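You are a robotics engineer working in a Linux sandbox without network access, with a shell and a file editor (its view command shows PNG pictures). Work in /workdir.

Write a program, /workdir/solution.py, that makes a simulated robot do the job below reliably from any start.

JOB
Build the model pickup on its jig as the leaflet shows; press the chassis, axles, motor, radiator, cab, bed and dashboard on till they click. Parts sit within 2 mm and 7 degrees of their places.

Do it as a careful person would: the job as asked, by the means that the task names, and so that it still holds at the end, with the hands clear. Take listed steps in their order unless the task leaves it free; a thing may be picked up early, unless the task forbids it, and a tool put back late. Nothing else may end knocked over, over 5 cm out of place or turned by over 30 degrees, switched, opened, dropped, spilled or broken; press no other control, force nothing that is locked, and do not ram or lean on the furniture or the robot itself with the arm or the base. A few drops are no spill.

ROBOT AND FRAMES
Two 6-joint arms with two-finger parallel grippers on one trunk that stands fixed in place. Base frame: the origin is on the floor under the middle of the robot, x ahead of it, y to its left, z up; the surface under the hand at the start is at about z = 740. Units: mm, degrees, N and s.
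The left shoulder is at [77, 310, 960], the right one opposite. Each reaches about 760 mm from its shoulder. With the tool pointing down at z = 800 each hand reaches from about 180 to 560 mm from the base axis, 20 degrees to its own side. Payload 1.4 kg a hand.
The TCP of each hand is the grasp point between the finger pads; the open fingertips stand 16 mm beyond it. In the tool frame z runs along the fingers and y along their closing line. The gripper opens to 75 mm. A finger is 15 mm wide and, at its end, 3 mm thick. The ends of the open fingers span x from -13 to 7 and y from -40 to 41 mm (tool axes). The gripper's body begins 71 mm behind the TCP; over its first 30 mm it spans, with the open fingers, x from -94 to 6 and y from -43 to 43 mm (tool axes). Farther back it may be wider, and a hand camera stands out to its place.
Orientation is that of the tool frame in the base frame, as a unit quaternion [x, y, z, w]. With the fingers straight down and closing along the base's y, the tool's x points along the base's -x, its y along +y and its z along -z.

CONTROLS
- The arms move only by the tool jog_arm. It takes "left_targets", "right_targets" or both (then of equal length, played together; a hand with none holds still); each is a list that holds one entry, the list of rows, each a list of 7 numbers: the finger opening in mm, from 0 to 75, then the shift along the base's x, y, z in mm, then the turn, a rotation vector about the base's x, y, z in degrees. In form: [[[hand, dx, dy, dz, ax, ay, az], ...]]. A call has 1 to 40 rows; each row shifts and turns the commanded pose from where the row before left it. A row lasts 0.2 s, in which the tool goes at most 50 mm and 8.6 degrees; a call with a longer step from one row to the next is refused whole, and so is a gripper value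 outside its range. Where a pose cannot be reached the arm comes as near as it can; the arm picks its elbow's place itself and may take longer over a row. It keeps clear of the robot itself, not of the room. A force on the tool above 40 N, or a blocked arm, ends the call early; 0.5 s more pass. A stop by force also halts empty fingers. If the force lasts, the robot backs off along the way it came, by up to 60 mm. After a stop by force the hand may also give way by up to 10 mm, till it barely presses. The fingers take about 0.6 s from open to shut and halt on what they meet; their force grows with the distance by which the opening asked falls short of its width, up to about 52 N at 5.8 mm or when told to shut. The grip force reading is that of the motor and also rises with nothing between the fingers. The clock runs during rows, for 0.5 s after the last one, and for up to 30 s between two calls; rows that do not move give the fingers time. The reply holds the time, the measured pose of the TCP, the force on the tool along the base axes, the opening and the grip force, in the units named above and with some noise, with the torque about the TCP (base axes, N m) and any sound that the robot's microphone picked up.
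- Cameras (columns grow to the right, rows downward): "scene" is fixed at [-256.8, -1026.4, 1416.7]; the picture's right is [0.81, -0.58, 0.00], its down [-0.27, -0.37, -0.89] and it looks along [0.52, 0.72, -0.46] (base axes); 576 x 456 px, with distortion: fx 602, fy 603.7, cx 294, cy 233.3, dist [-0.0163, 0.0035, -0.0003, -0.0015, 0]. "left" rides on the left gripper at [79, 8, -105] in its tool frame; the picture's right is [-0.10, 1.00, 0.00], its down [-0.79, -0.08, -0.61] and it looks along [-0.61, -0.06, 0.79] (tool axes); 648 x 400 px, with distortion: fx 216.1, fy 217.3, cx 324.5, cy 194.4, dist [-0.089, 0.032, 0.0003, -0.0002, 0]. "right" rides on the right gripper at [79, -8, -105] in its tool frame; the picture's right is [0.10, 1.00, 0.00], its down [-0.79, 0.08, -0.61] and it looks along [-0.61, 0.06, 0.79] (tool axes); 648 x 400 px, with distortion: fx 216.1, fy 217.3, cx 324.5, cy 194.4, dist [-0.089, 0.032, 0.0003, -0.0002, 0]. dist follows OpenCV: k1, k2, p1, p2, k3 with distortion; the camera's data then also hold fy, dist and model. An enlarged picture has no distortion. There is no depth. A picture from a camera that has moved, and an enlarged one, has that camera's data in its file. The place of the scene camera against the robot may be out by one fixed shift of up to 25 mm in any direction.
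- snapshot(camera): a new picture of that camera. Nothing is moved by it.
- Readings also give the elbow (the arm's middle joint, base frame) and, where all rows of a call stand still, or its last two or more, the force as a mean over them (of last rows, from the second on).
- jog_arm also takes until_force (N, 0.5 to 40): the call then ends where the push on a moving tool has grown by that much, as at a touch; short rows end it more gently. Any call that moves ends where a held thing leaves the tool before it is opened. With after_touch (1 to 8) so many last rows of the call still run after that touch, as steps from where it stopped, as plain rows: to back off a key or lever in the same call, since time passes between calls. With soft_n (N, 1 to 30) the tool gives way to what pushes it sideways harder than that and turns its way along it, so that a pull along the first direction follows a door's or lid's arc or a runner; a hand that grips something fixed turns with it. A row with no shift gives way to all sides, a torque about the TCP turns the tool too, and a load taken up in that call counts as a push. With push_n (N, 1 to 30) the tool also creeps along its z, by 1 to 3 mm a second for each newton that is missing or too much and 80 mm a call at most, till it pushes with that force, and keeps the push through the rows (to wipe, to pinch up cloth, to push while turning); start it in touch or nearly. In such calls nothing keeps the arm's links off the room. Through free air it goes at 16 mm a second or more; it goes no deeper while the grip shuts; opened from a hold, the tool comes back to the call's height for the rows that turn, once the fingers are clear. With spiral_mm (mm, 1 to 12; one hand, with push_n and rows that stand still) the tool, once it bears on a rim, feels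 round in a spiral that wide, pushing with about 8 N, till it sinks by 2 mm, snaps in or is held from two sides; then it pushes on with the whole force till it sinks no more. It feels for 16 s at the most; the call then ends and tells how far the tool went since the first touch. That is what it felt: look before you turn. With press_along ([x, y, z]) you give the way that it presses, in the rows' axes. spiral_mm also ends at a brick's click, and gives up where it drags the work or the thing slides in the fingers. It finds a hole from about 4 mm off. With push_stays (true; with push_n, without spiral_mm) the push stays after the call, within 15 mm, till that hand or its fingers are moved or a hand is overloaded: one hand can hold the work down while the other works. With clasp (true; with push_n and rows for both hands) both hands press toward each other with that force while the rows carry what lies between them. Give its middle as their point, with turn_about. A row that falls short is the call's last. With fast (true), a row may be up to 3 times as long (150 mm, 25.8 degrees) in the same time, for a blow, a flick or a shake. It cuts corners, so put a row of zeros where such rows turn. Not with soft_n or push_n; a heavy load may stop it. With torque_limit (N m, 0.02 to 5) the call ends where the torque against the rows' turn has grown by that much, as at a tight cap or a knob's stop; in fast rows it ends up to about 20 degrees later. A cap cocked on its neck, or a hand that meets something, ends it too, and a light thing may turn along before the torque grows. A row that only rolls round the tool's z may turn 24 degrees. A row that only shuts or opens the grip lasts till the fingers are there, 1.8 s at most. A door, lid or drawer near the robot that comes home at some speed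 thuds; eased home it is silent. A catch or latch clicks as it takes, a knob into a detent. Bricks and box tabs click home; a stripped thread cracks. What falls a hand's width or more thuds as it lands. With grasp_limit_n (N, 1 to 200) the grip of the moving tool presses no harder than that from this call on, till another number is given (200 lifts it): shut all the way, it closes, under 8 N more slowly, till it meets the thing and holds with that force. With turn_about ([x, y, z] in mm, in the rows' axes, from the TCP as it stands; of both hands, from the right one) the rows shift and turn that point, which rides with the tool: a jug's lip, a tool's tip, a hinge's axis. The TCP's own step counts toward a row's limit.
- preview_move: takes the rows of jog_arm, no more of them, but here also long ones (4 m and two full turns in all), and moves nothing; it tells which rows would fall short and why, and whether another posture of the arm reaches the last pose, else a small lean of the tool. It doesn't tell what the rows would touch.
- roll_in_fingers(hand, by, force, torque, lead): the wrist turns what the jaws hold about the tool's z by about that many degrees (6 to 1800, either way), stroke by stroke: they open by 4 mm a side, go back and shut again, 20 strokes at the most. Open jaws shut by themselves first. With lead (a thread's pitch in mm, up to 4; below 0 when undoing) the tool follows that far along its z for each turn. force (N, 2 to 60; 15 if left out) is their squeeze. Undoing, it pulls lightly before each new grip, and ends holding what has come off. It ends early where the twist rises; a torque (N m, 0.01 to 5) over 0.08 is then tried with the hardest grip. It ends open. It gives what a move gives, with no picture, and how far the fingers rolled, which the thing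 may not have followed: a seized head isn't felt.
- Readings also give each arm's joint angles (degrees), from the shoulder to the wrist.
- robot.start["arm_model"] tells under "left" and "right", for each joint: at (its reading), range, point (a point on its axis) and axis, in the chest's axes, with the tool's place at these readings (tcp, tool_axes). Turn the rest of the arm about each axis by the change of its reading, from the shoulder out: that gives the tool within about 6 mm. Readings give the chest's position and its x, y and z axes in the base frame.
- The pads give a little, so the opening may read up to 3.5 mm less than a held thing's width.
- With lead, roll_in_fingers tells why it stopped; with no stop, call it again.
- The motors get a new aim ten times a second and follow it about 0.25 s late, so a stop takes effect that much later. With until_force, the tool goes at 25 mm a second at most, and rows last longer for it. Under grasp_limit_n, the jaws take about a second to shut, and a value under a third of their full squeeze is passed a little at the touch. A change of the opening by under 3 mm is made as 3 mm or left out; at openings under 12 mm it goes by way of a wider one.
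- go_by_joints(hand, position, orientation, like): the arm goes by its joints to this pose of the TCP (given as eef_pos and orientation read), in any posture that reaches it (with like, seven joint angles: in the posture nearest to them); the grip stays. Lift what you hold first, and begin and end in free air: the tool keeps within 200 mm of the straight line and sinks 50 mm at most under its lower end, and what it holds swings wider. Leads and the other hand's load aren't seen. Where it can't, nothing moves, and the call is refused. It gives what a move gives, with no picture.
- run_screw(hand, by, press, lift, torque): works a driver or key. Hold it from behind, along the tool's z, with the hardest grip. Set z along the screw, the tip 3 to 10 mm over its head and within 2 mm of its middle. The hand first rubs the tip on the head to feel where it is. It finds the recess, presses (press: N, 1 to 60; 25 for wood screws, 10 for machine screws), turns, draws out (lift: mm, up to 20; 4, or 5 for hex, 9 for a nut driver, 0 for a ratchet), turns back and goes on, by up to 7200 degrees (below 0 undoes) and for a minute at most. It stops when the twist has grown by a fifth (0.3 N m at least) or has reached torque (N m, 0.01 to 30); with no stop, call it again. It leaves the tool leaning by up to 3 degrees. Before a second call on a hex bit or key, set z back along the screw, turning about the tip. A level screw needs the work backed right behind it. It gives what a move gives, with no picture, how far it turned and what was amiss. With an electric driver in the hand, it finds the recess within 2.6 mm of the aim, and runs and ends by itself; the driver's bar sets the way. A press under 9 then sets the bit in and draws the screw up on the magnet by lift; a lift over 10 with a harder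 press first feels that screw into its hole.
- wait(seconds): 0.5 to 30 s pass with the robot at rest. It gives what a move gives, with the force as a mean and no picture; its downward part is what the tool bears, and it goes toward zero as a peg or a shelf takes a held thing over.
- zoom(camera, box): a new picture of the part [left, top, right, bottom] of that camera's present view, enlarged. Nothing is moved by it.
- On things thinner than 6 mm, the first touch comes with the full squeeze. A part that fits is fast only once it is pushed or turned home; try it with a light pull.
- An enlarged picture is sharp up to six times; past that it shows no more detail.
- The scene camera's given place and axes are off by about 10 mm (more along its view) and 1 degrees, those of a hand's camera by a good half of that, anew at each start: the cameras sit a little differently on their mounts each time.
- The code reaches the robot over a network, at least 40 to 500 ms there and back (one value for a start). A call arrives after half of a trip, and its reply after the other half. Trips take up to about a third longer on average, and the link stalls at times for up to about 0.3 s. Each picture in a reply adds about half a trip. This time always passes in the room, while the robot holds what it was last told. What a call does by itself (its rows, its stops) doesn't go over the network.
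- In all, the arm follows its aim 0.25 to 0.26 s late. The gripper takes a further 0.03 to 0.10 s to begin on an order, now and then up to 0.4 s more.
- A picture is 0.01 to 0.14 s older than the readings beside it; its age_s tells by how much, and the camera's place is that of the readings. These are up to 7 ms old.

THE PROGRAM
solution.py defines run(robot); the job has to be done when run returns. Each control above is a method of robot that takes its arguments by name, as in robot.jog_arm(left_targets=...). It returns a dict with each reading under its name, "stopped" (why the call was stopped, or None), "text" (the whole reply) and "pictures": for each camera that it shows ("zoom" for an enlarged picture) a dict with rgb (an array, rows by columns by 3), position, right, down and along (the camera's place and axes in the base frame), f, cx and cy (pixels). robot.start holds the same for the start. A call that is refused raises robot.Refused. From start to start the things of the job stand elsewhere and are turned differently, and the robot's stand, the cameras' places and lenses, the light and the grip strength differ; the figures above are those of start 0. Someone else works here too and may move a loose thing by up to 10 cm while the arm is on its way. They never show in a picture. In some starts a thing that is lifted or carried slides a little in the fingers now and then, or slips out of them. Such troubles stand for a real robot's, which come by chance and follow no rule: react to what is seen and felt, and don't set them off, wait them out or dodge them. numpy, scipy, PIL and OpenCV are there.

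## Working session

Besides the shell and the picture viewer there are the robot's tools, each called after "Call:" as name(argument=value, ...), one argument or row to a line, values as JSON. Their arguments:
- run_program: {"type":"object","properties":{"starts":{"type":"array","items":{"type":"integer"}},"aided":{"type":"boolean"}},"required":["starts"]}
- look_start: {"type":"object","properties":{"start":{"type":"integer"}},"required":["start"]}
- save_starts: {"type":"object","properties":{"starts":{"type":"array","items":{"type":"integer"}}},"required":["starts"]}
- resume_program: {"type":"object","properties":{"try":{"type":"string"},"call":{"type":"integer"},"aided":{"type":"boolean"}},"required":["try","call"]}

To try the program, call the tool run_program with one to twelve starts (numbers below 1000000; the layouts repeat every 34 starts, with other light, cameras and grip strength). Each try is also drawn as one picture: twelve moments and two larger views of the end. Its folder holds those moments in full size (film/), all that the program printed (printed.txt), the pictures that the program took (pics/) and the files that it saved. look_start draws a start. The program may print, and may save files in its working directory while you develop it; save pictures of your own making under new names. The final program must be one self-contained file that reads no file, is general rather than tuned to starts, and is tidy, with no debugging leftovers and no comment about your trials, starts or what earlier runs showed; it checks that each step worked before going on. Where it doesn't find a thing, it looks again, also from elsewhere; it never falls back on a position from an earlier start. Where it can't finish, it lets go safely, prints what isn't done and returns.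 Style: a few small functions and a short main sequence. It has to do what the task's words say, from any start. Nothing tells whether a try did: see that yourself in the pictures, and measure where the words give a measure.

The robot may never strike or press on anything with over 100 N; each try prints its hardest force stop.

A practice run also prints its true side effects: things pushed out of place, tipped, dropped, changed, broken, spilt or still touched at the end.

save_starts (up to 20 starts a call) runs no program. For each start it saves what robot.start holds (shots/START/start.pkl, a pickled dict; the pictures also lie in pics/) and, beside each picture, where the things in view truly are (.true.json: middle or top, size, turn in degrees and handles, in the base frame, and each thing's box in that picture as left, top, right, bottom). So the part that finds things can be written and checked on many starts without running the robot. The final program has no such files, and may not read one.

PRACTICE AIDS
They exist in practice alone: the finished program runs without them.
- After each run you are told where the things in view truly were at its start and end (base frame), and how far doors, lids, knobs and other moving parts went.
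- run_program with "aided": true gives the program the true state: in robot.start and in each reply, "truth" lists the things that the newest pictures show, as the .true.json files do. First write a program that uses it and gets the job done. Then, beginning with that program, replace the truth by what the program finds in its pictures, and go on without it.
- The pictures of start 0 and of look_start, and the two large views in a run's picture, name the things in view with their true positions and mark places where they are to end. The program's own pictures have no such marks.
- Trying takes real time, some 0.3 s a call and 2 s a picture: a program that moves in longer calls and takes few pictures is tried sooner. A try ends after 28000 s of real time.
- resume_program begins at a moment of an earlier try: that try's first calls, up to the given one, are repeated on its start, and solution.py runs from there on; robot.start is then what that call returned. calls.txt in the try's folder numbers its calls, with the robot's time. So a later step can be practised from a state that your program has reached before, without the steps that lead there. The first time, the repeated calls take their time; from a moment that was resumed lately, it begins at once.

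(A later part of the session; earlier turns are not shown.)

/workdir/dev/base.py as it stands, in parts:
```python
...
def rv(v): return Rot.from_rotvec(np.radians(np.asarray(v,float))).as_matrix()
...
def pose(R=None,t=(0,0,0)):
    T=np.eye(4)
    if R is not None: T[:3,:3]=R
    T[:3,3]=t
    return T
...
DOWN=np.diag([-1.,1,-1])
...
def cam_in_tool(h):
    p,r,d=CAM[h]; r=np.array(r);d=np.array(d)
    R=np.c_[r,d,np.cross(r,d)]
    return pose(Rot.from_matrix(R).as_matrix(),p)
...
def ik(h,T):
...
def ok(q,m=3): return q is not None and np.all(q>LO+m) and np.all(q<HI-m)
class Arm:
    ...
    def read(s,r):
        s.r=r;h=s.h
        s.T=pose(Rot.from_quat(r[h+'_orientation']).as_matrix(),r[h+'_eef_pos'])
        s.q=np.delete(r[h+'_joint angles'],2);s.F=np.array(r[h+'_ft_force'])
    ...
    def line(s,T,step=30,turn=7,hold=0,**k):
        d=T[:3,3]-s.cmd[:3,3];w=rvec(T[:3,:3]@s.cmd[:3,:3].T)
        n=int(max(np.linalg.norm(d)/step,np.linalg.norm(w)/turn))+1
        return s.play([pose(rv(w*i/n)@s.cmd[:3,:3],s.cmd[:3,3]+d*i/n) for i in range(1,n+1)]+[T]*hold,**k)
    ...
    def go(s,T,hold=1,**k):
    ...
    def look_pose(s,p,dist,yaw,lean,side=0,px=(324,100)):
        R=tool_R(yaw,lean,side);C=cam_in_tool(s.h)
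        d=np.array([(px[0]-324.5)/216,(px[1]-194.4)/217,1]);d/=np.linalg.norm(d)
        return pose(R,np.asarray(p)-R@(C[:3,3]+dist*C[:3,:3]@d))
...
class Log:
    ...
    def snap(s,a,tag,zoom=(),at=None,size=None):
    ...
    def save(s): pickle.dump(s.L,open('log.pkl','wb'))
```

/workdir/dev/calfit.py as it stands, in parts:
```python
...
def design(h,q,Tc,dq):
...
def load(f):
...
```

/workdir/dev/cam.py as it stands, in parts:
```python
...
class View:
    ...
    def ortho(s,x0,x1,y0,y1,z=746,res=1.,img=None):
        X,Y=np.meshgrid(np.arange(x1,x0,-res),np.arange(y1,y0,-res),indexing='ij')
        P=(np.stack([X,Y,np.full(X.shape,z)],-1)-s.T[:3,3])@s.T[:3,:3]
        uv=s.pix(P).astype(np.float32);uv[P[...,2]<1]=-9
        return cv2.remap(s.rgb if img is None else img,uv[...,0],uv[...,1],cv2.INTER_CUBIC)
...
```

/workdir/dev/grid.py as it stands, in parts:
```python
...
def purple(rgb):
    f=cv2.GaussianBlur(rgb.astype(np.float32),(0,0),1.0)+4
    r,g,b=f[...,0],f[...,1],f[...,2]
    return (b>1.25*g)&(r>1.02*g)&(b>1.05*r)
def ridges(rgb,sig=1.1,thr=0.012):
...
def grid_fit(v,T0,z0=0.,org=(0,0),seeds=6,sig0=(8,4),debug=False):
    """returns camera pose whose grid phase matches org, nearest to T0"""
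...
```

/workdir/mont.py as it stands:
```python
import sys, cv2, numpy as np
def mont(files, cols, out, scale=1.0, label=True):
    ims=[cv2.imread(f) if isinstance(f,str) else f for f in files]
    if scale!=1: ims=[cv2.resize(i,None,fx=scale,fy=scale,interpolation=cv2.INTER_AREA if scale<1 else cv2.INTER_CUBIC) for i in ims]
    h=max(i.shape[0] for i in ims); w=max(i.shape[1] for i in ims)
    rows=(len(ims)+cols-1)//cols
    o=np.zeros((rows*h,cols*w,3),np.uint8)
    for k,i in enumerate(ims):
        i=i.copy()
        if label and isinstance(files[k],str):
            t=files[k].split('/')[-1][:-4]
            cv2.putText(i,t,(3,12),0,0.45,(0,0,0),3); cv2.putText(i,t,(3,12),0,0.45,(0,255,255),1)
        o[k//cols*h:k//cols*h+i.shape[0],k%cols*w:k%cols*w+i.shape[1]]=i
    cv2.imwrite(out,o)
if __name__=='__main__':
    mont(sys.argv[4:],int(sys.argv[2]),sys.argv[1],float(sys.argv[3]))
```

View /workdir/m.png

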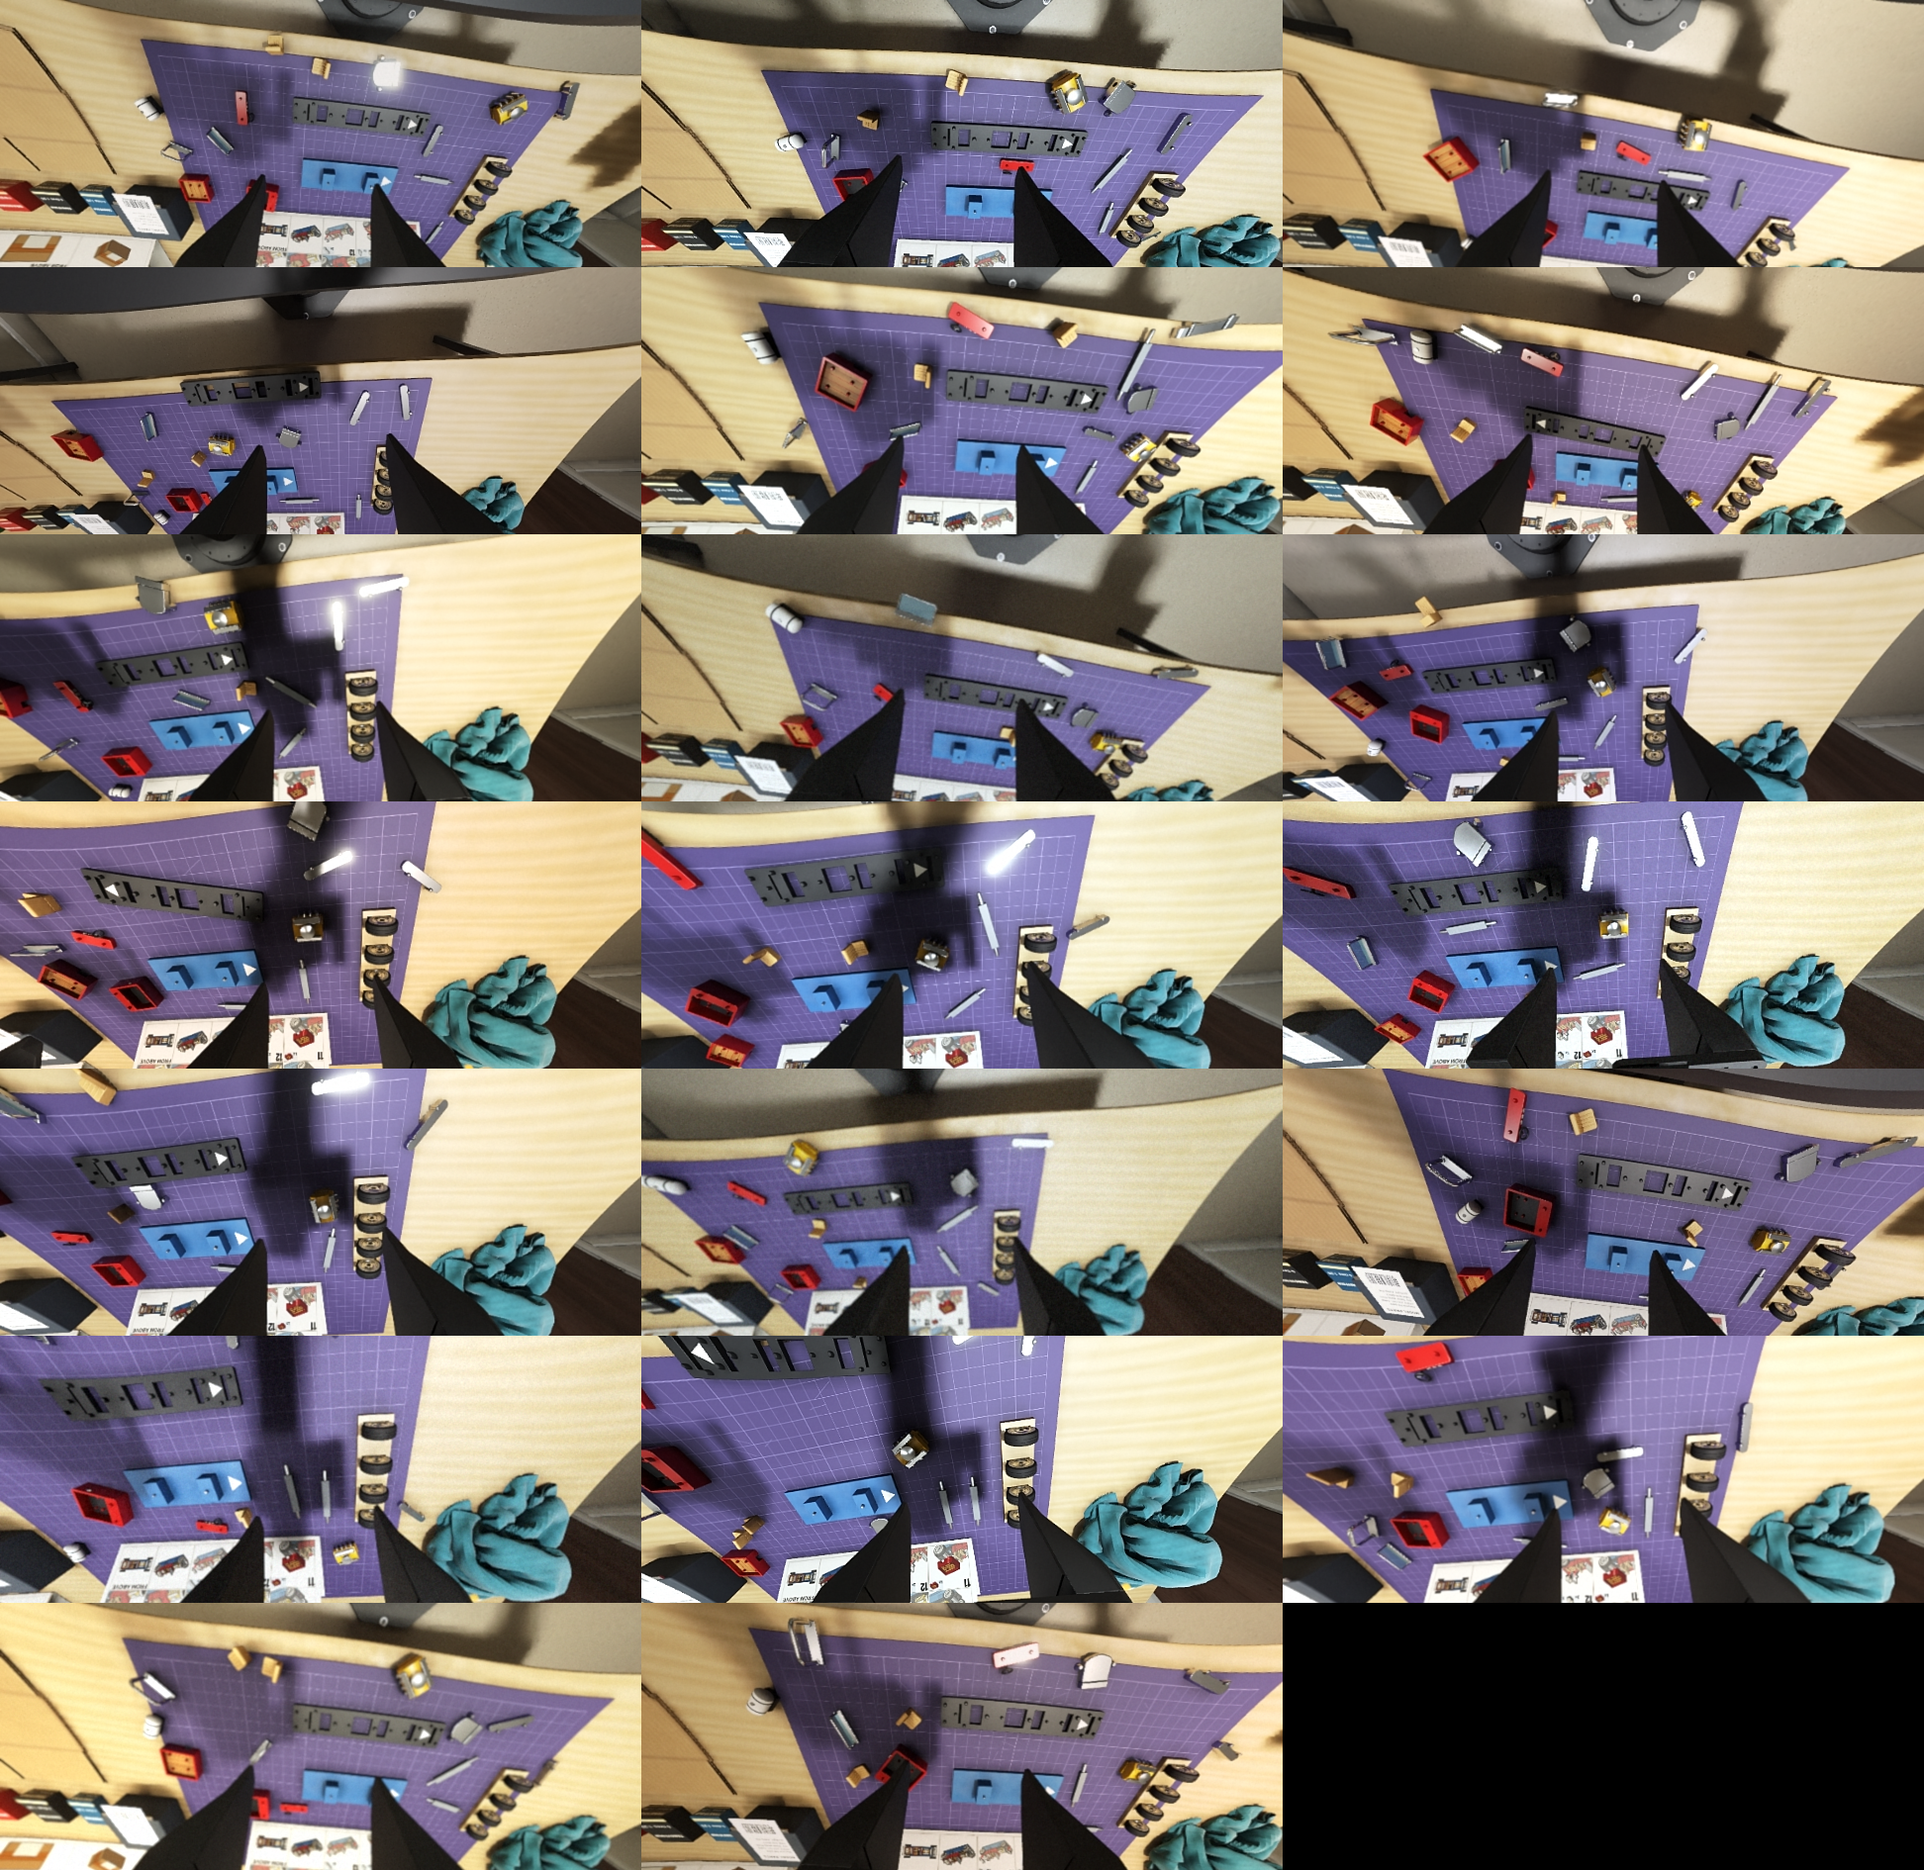

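```bash
cd /workdir; python3 - <<'EOF'
import re
s=open('dev/grid.py').read()
s=s.replace("return (b>1.25*g)&(r>1.02*g)&(b>1.05*r)","return (b>1.2*g)&(r>.93*g)&(b>1.03*r)")
open('dev/grid.py','w').write(s)
EOF
cat > solution.py <<'EOF'
import sys; sys.path.insert(0,'/workdir/dev')
from base import *
def run(robot):
    R=Arm(robot,'right');L=Arm(robot,'left');lg=Log(robot)
    parts=dict(cab=(519,-276,763),bed=(505,-425,763),dash=(325,-305,754),jig=(450,-90,765),jigF=(450,-40,765),seat=(250,-171,763),seat2=(225,-242,761),wind=(392,-349,761),roll=(419,-437,769),tank=(340,-468,756),chR=(323,-170,754),chM=(323,-90,754),chF=(323,-10,754),bump=(351,58,754),rad=(248,-68,753),axle=(438,101,751),motor=(272,164,765),wheel=(384,211,773),wheel4=(522,211,773))
    def safe(a,T):
        q=ik(a.h,T)
        if not ok(q,4): return False
        pts=np.array([[0,y,16,1] for y in(-41,41)]+[[x,y,-75,1] for x in(-94,6) for y in(-45,45)]+[[100,0,-105,1],[79,0,-85,1],[0,0,-170,1],[-80,0,-170,1],[0,0,-240,1]])@T.T
        if pts[:,2].min()<803: return False
        if np.any((pts[:,0]<180)&(pts[:,2]<900)): return False
        if np.any((pts[:,1]>-330)&(pts[:,1]<160)&(pts[:,0]>535+(pts[:,2]-746)*.3)): return False
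        if np.any((pts[:,0]>500)&(abs(pts[:,1]+100)>330)&(pts[:,2]<860)): return False
        return True
    L.go(pose(DOWN,[270,450,980]))
    for a in (R,L):
      for name,p in parts.items():
        if (p[1]>70)!=(a is L): continue
        got=[]
        want=[(90,0)]+[(e,az) for e in (40,) for az in(0,60,-60,120,-120,180)]+[(22,0),(22,70),(22,-70)]
        for e,az in want:
            best=None
            for dist in(115,135,160,190):
              for yaw in range(-180,180,15):
                for lean in range(-30,70,8):
                  for px in((324,60),(324,120),(200,100),(450,100)):
                    T=a.look_pose(p,dist,yaw,lean,0,px);c=(T@cam_in_tool(a.h))[:3,3];d=(p-c)/dist
                    w=np.array([np.cos(np.radians(e))*np.cos(np.radians(az)),np.cos(np.radians(e))*np.sin(np.radians(az)),-np.sin(np.radians(e))])
                    cost=np.degrees(np.arccos(min(1,d@w)))+(dist-115)*.15+abs(px[0]-324)*.02
                    if cost<30 and (best is None or cost<best[0]) and safe(a,T): best=(cost,T)
              if best and best[0]<12: break
            if best is None: continue
            T=best[1]
            def up(T):
                for dz in(70,40,20):
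                    U=pose(T[:3,:3],T[:3,3]+[0,0,dz])
                    if ok(ik(a.h,U)): return U
                return T
            a.go(up(a.cmd),hold=0);a.go(up(T),hold=0);a.go(T)
            lg.snap(a,name,at=p,size=125 if name[:2] in('ch','ji','ax') else 100 if name in('cab','bed') else 90)
      a.go(up(a.cmd));a.go(pose(DOWN,[270,450*(1 if a is L else -1),980]))
    lg.save()
EOF
```

```text
(no output)
```

Call:
run_program(
  starts=[0],
)

```text
start 0: the program ran to its end; ended at 1698 s after 1043 calls; force stops 0; side effects: none; picture: runs/006_start0/film.png
truly, at the start (base frame, mm): chrome truck bumper middle [252.0, 267.0, 754.0], turned 123.0 degrees; whitewall wheel middle [384.0, 211.0, 773.0], turned -90.0 degrees; whitewall wheel middle [430.0, 211.0, 773.0], turned -90.0 degrees; chrome truck bumper middle [351.0, 58.0, 754.0], turned -95.0 degrees; whitewall wheel middle [476.0, 211.0, 773.0], turned -90.0 degrees; whitewall wheel middle [522.0, 211.0, 773.0], turned -90.0 degrees; tan bucket seat middle [250.0, -171.0, 763.0], turned 83.0 degrees; tan bucket seat middle [225.0, -242.0, 761.0], turned 5.0 degrees; chrome windshield middle [392.0, -349.0, 761.0], turned -52.0 degrees; chrome roll bar middle [419.0, -437.0, 769.0], turned 158.0 degrees; white fuel tank middle [340.0, -468.0, 756.0], turned 118.0 degrees; black chassis middle [323.0, -90.0, 754.0], turned -90.0 degrees; gray axle middle [438.0, 101.0, 751.0], turned 175.0 degrees; gray axle middle [615.0, 180.0, 751.0], turned -95.0 degrees; yellow truck motor middle [272.0, 164.0, 765.0], turned -49.0 degrees; chrome radiator shell middle [248.0, -68.0, 753.0], turned -120.0 degrees
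truly, at the end (base frame, mm): chrome truck bumper middle [252.0, 267.0, 754.0], turned 123.0 degrees; whitewall wheel middle [384.0, 211.0, 773.0], turned -90.0 degrees; whitewall wheel middle [430.0, 211.0, 773.0], turned -90.0 degrees; chrome truck bumper middle [351.0, 58.0, 754.0], turned -95.0 degrees; whitewall wheel middle [476.0, 211.0, 773.0], turned -90.0 degrees; whitewall wheel middle [522.0, 211.0, 773.0], turned -90.0 degrees; tan bucket seat middle [250.0, -171.0, 763.0], turned 83.0 degrees; tan bucket seat middle [225.0, -242.0, 761.0], turned 5.0 degrees; chrome windshield middle [392.0, -349.0, 761.0], turned -52.0 degrees; chrome roll bar middle [419.0, -437.0, 769.0], turned 158.0 degrees; white fuel tank middle [340.0, -468.0, 756.0], turned 118.0 degrees; black chassis middle [323.0, -90.0, 754.0], turned -90.0 degrees; gray axle middle [438.0, 101.0, 751.0], turned 175.0 degrees; gray axle middle [615.0, 180.0, 751.0], turned -95.0 degrees; yellow truck motor middle [272.0, 164.0, 765.0], turned -49.0 degrees; chrome radiator shell middle [248.0, -68.0, 753.0], turned -120.0 degrees
```

```bash
cd /workdir; cat runs/006*/printed.txt; python3 - <<'EOF'
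import sys; sys.path.insert(0,'dev')
from grid import *
L=pickle.load(open('runs/004_start0/log.pkl','rb'))
v=View(L[4]['pic']);b=grid_fit(v,v.T,746);v.T=b[1]
o=v.ortho(200,780,-500,300,res=.5)
for x in range(200,780,100): cv2.putText(o,str(x),(0,int((780-x)*2)),0,.5,(255,0,0));cv2.line(o,(0,(780-x)*2),(60,(780-x)*2),(255,0,0))
for y in range(-500,300,100): cv2.putText(o,str(y),((300-y)*2,1150),0,.5,(255,0,0));cv2.line(o,((300-y)*2,1120),((300-y)*2,1160),(255,0,0))
save('m.png',o)
import collections
L=pickle.load(open('runs/006_start0/log.pkl','rb'));print(collections.Counter(l['tag'] for l in L))
EOF
```

```text
Counter({'dash': 10, 'wind': 10, 'roll': 10, 'tank': 10, 'chR': 10, 'motor': 10, 'wheel': 10, 'cab': 9, 'bed': 9, 'seat': 9, 'seat2': 9, 'chM': 9, 'chF': 9, 'bump': 9, 'axle': 9, 'jig': 8, 'jigF': 8, 'wheel4': 8, 'rad': 7})
```

View /workdir/m.png

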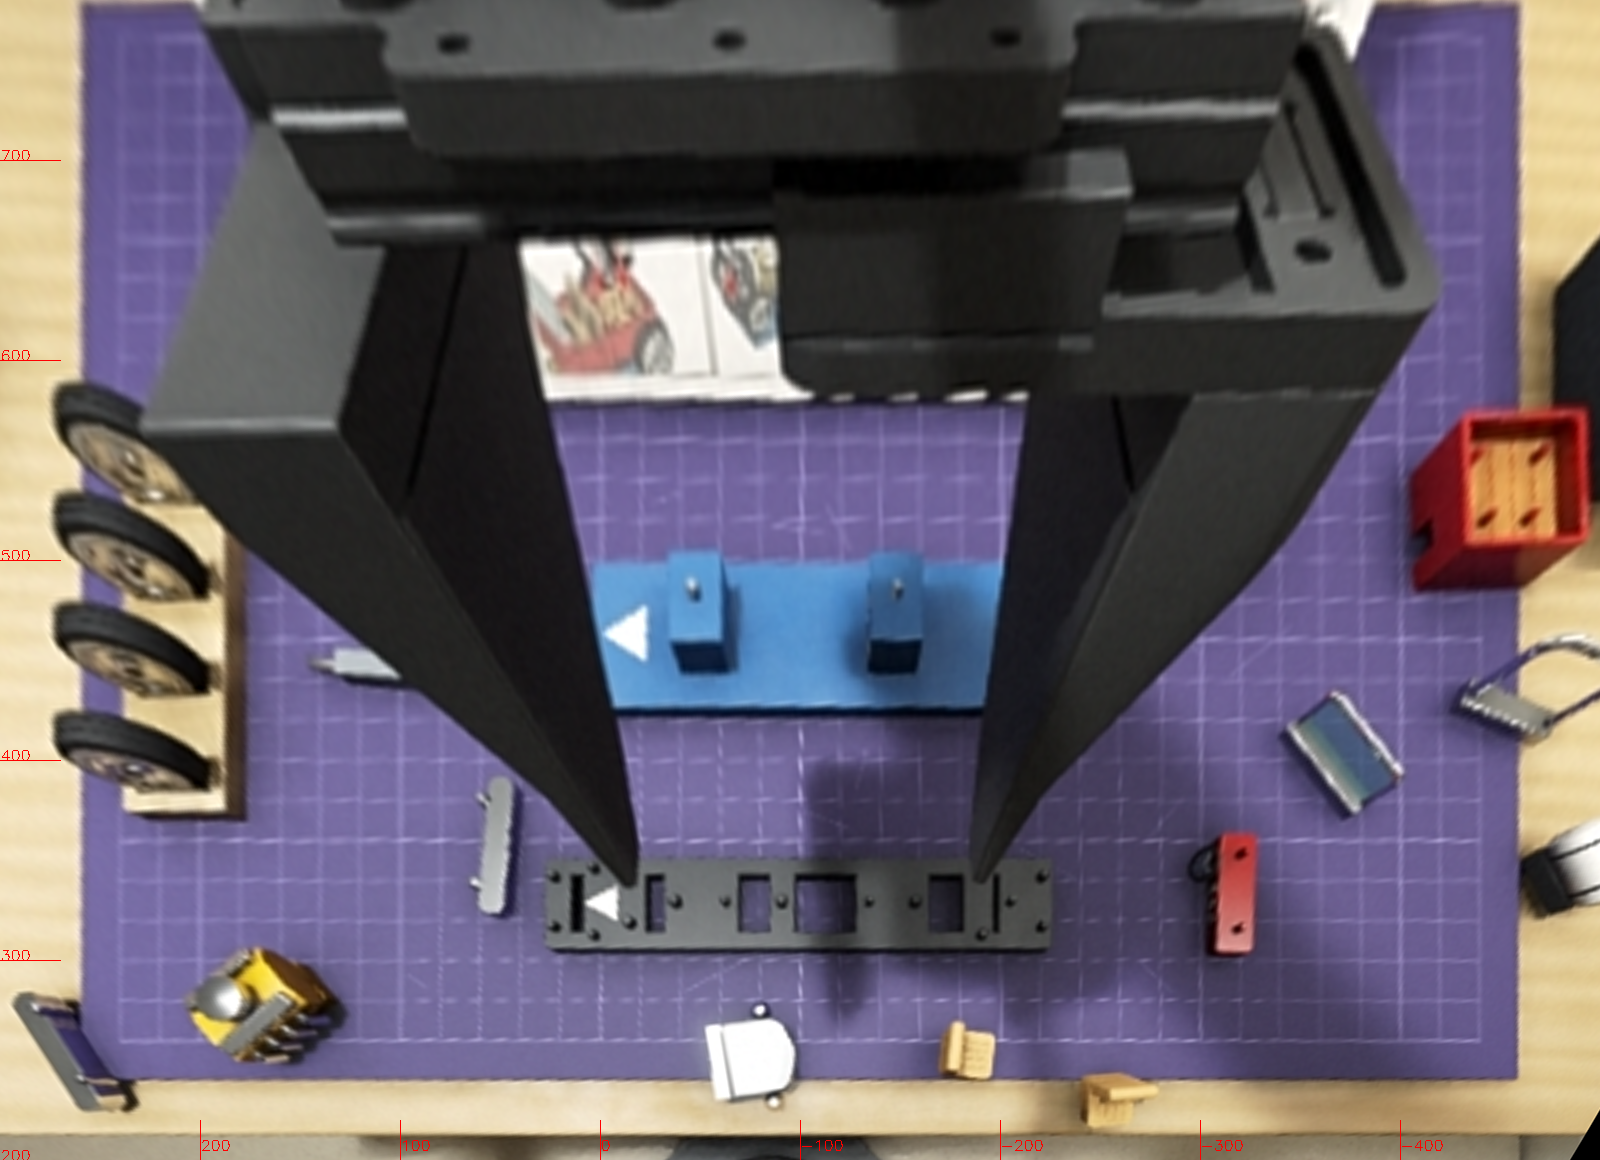

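```bash
cd /workdir
cat > dev/calclose.py <<'EOF'
import sys; sys.path.insert(0,'dev')
from calfit import *
np.set_printoptions(precision=2,suppress=True,linewidth=200)
D=load('runs/005_start0/log.pkl')
keys=['off','cam','base','flex'];par={}
D0=pickle.load(open('runs/005_start0/log.pkl.cal','rb'))
for h in('left','right'):
    E=[d for d in D0 if d['h']==h];Y=np.array([d['y'] for d in E]);w=np.array([1,1,1,5,5,5.])
    X=np.array([np.concatenate([d['X'][k] for k in keys],1) for d in E])
    A=(X*w[:,None]).reshape(-1,X.shape[2]);par[h]=np.linalg.solve(A.T@A+.05*np.eye(A.shape[1]),A.T@(Y*w).ravel());print(h,par[h])
L=pickle.load(open('runs/006_start0/log.pkl','rb'))
for l in L:
    v=View(l['pic']);X,_=design(l['h'],l['q'],v.T,np.zeros(6));y=np.concatenate([X[k] for k in keys],1)@par[l['h']]
    T=pose(rv(y[3:])@v.T[:3,:3],v.T[:3,3]+y[:3]);b=grid_fit(v,T,746,sig0=(2,.5))
    l['good']=b is not None and b[0]>.6
    if not l['good'] or np.linalg.norm(b[1][:3,3]-T[:3,3])>2.5: print(l['tag'],None if b is None else (b[0],b[3],b[1][:3,3]-T[:3,3]))
    l['W']=pose(None,[-240,100,-746])@(b[1] if l['good'] else T)
pickle.dump(L,open('close0.pkl','wb'))
EOF
python3 dev/calclose.py; python3 - <<'EOF'
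import sys; sys.path.insert(0,'dev')
from grid import *
from mont import mont
L=pickle.load(open('close0.pkl','rb'))
def sel(t,ix): 
    E=[l for l in L if l['tag']==t];return [E[i]['zooms'][0]['rgb'][...,::-1] for i in ix]
mont(sel('cab',[0,1,3,4,6,7])+sel('bed',[0,2,7])+sel('dash',[0,2,8]),3,'m.png')
EOF
```

```text
left [ 0.29 -0.57 -0.1   2.7   1.79 -1.64  1.2  -3.66  3.65 -0.09  1.07  0.08 -8.2   7.18 -5.27  0.   -0.33 -0.29  0.05  0.03  0.56  0.75]
right [-0.11  0.21  0.62 -0.44 -0.6  -0.35  0.49 -7.17 -5.69 -0.84  0.06 -0.5   2.03 -9.16 -1.59 -0.08 -1.28 -0.11  0.06 -0.01  0.59  0.73]
roll (np.float64(0.9701492537313433), 1005, array([ 2.31, -0.61,  1.37]))
tank None
tank (np.float64(0.6532663316582915), 199, array([ 4.22, -0.24, -0.63]))
motor None
wheel None
wheel None
wheel None
wheel None
wheel None
wheel None
wheel None
wheel4 None
wheel4 None
wheel4 None
wheel4 None
wheel4 None
wheel4 None
wheel4 None
```

View /workdir/m.png

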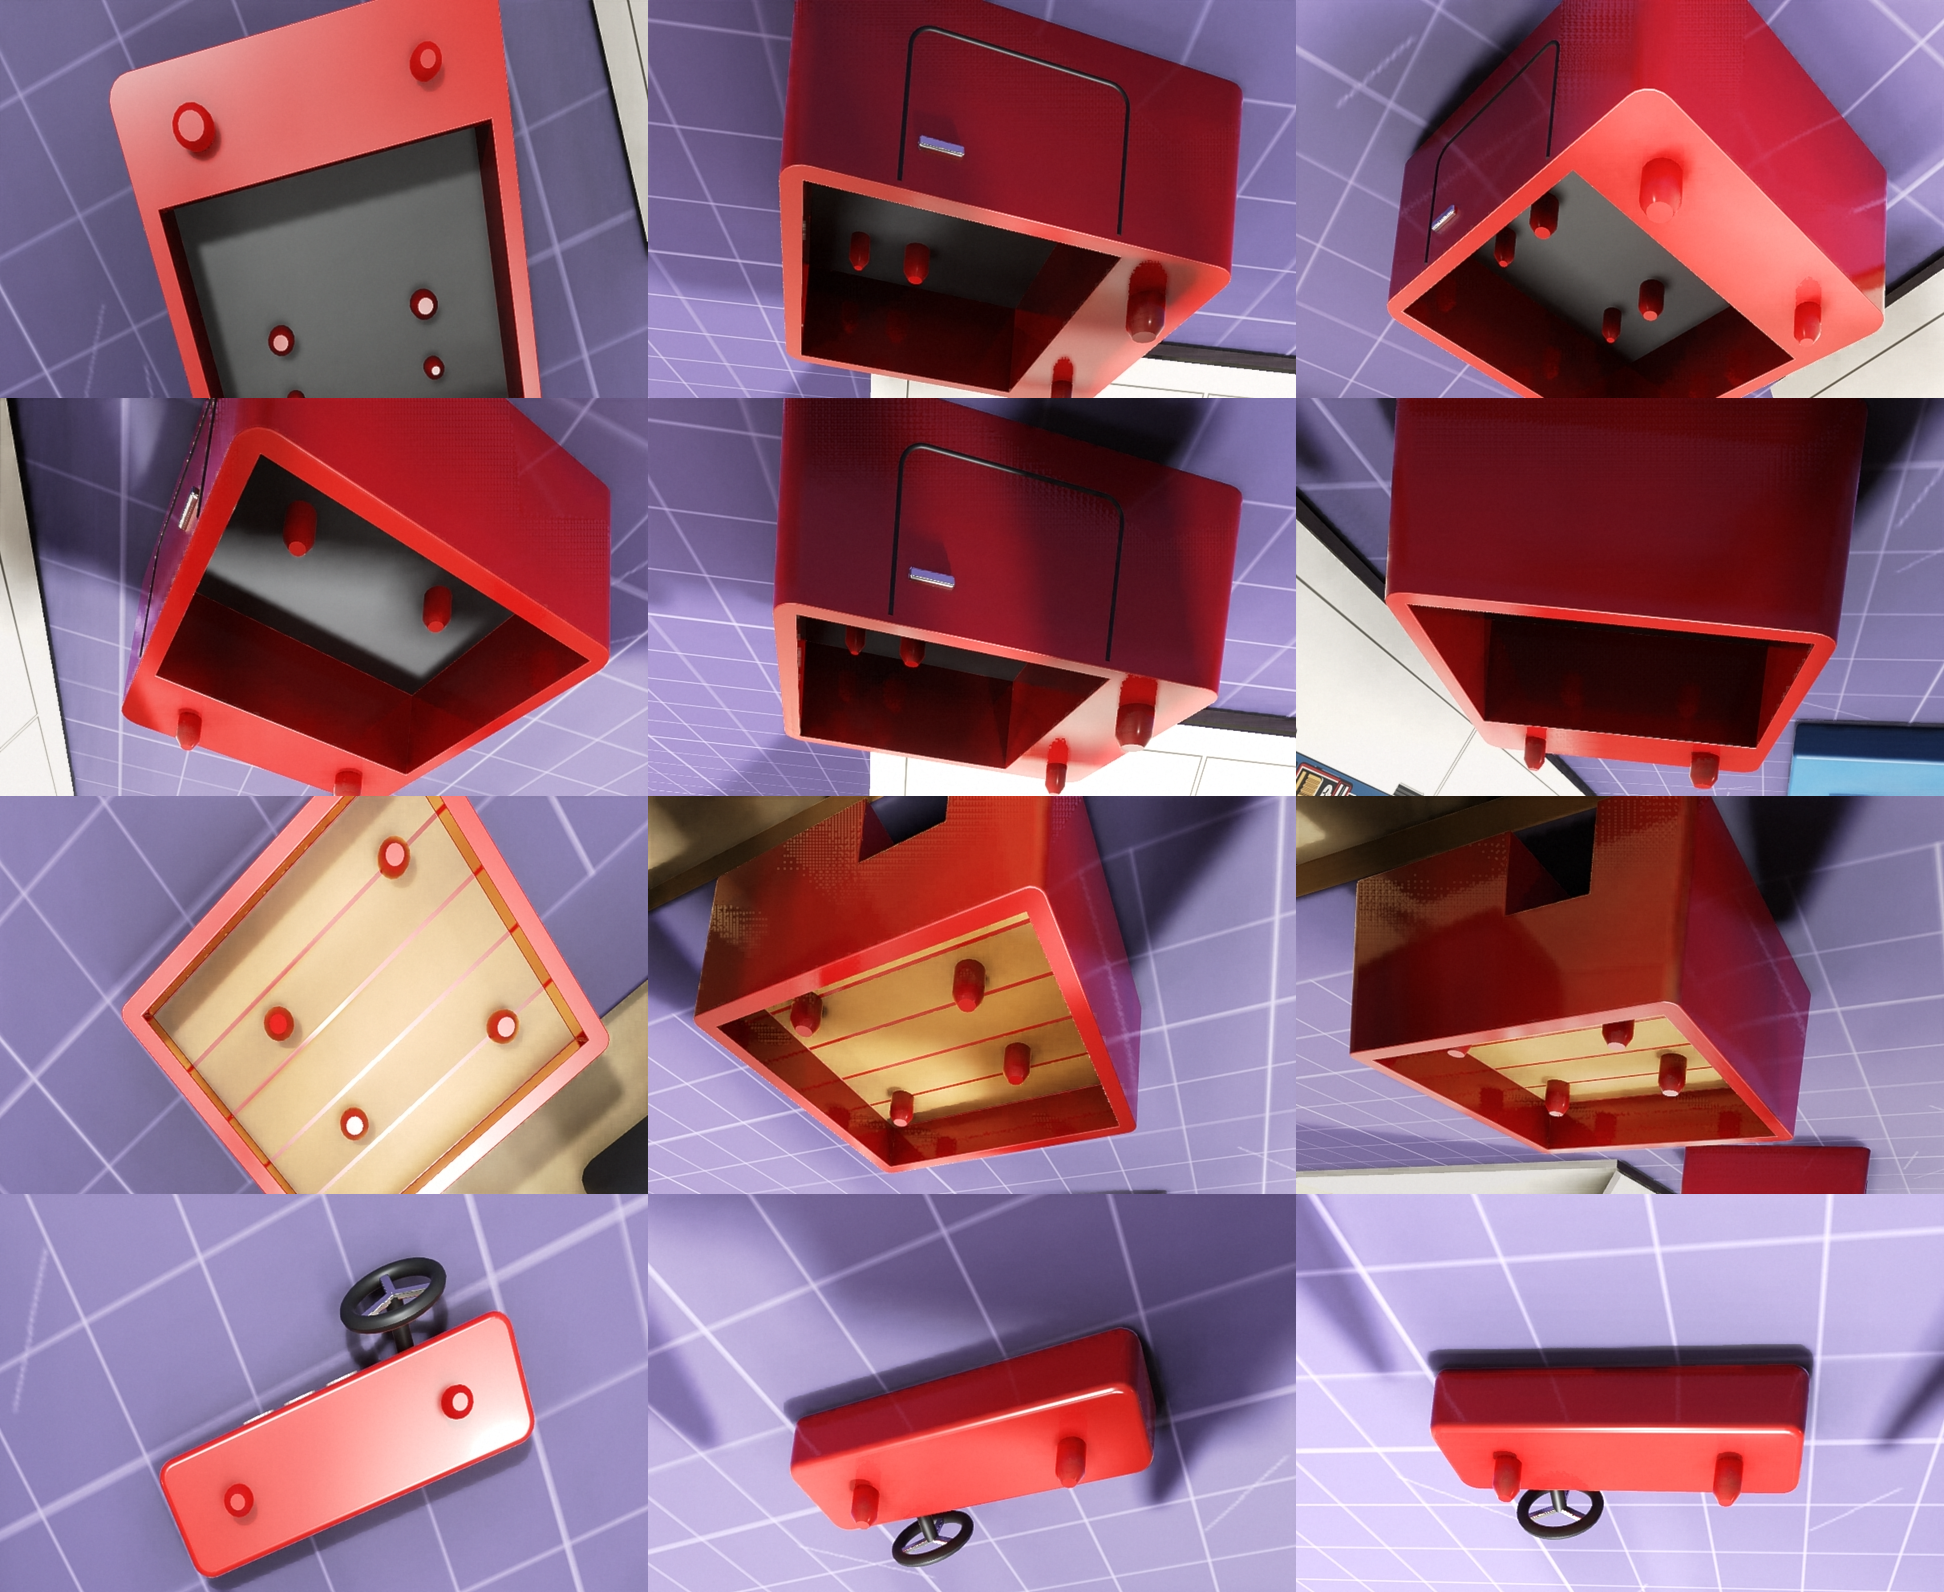

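```bash
cd /workdir; cat > dev/show.py <<'EOF'
import sys; sys.path.insert(0,'dev'); sys.path.insert(0,'.')
from grid import *
from mont import mont
L=pickle.load(open('close0.pkl','rb'))
def sel(t,ix): 
    E=[l for l in L if l['tag']==t];return [E[i]['zooms'][0]['rgb'][::-1,::-1,::-1] for i in ix]
EOF
python3 - <<'EOF'
exec(open('dev/show.py').read())
mont(sel('seat',[0,2,4,7])+sel('wind',[0,2,7,9])+sel('roll',[0,2,7,9])+sel('tank',[0,2,7,8]),4,'m.png',scale=.75)
mont(sel('bump',[0,2,3,7])+sel('rad',[0,1,3,5])+sel('motor',[0,1,2,4,7,8])+sel('axle',[0,2])+sel('wheel',[0,1,7])+sel('wheel4',[5]),4,'m2.png',scale=.75)
EOF
```

```text
(no output)
```

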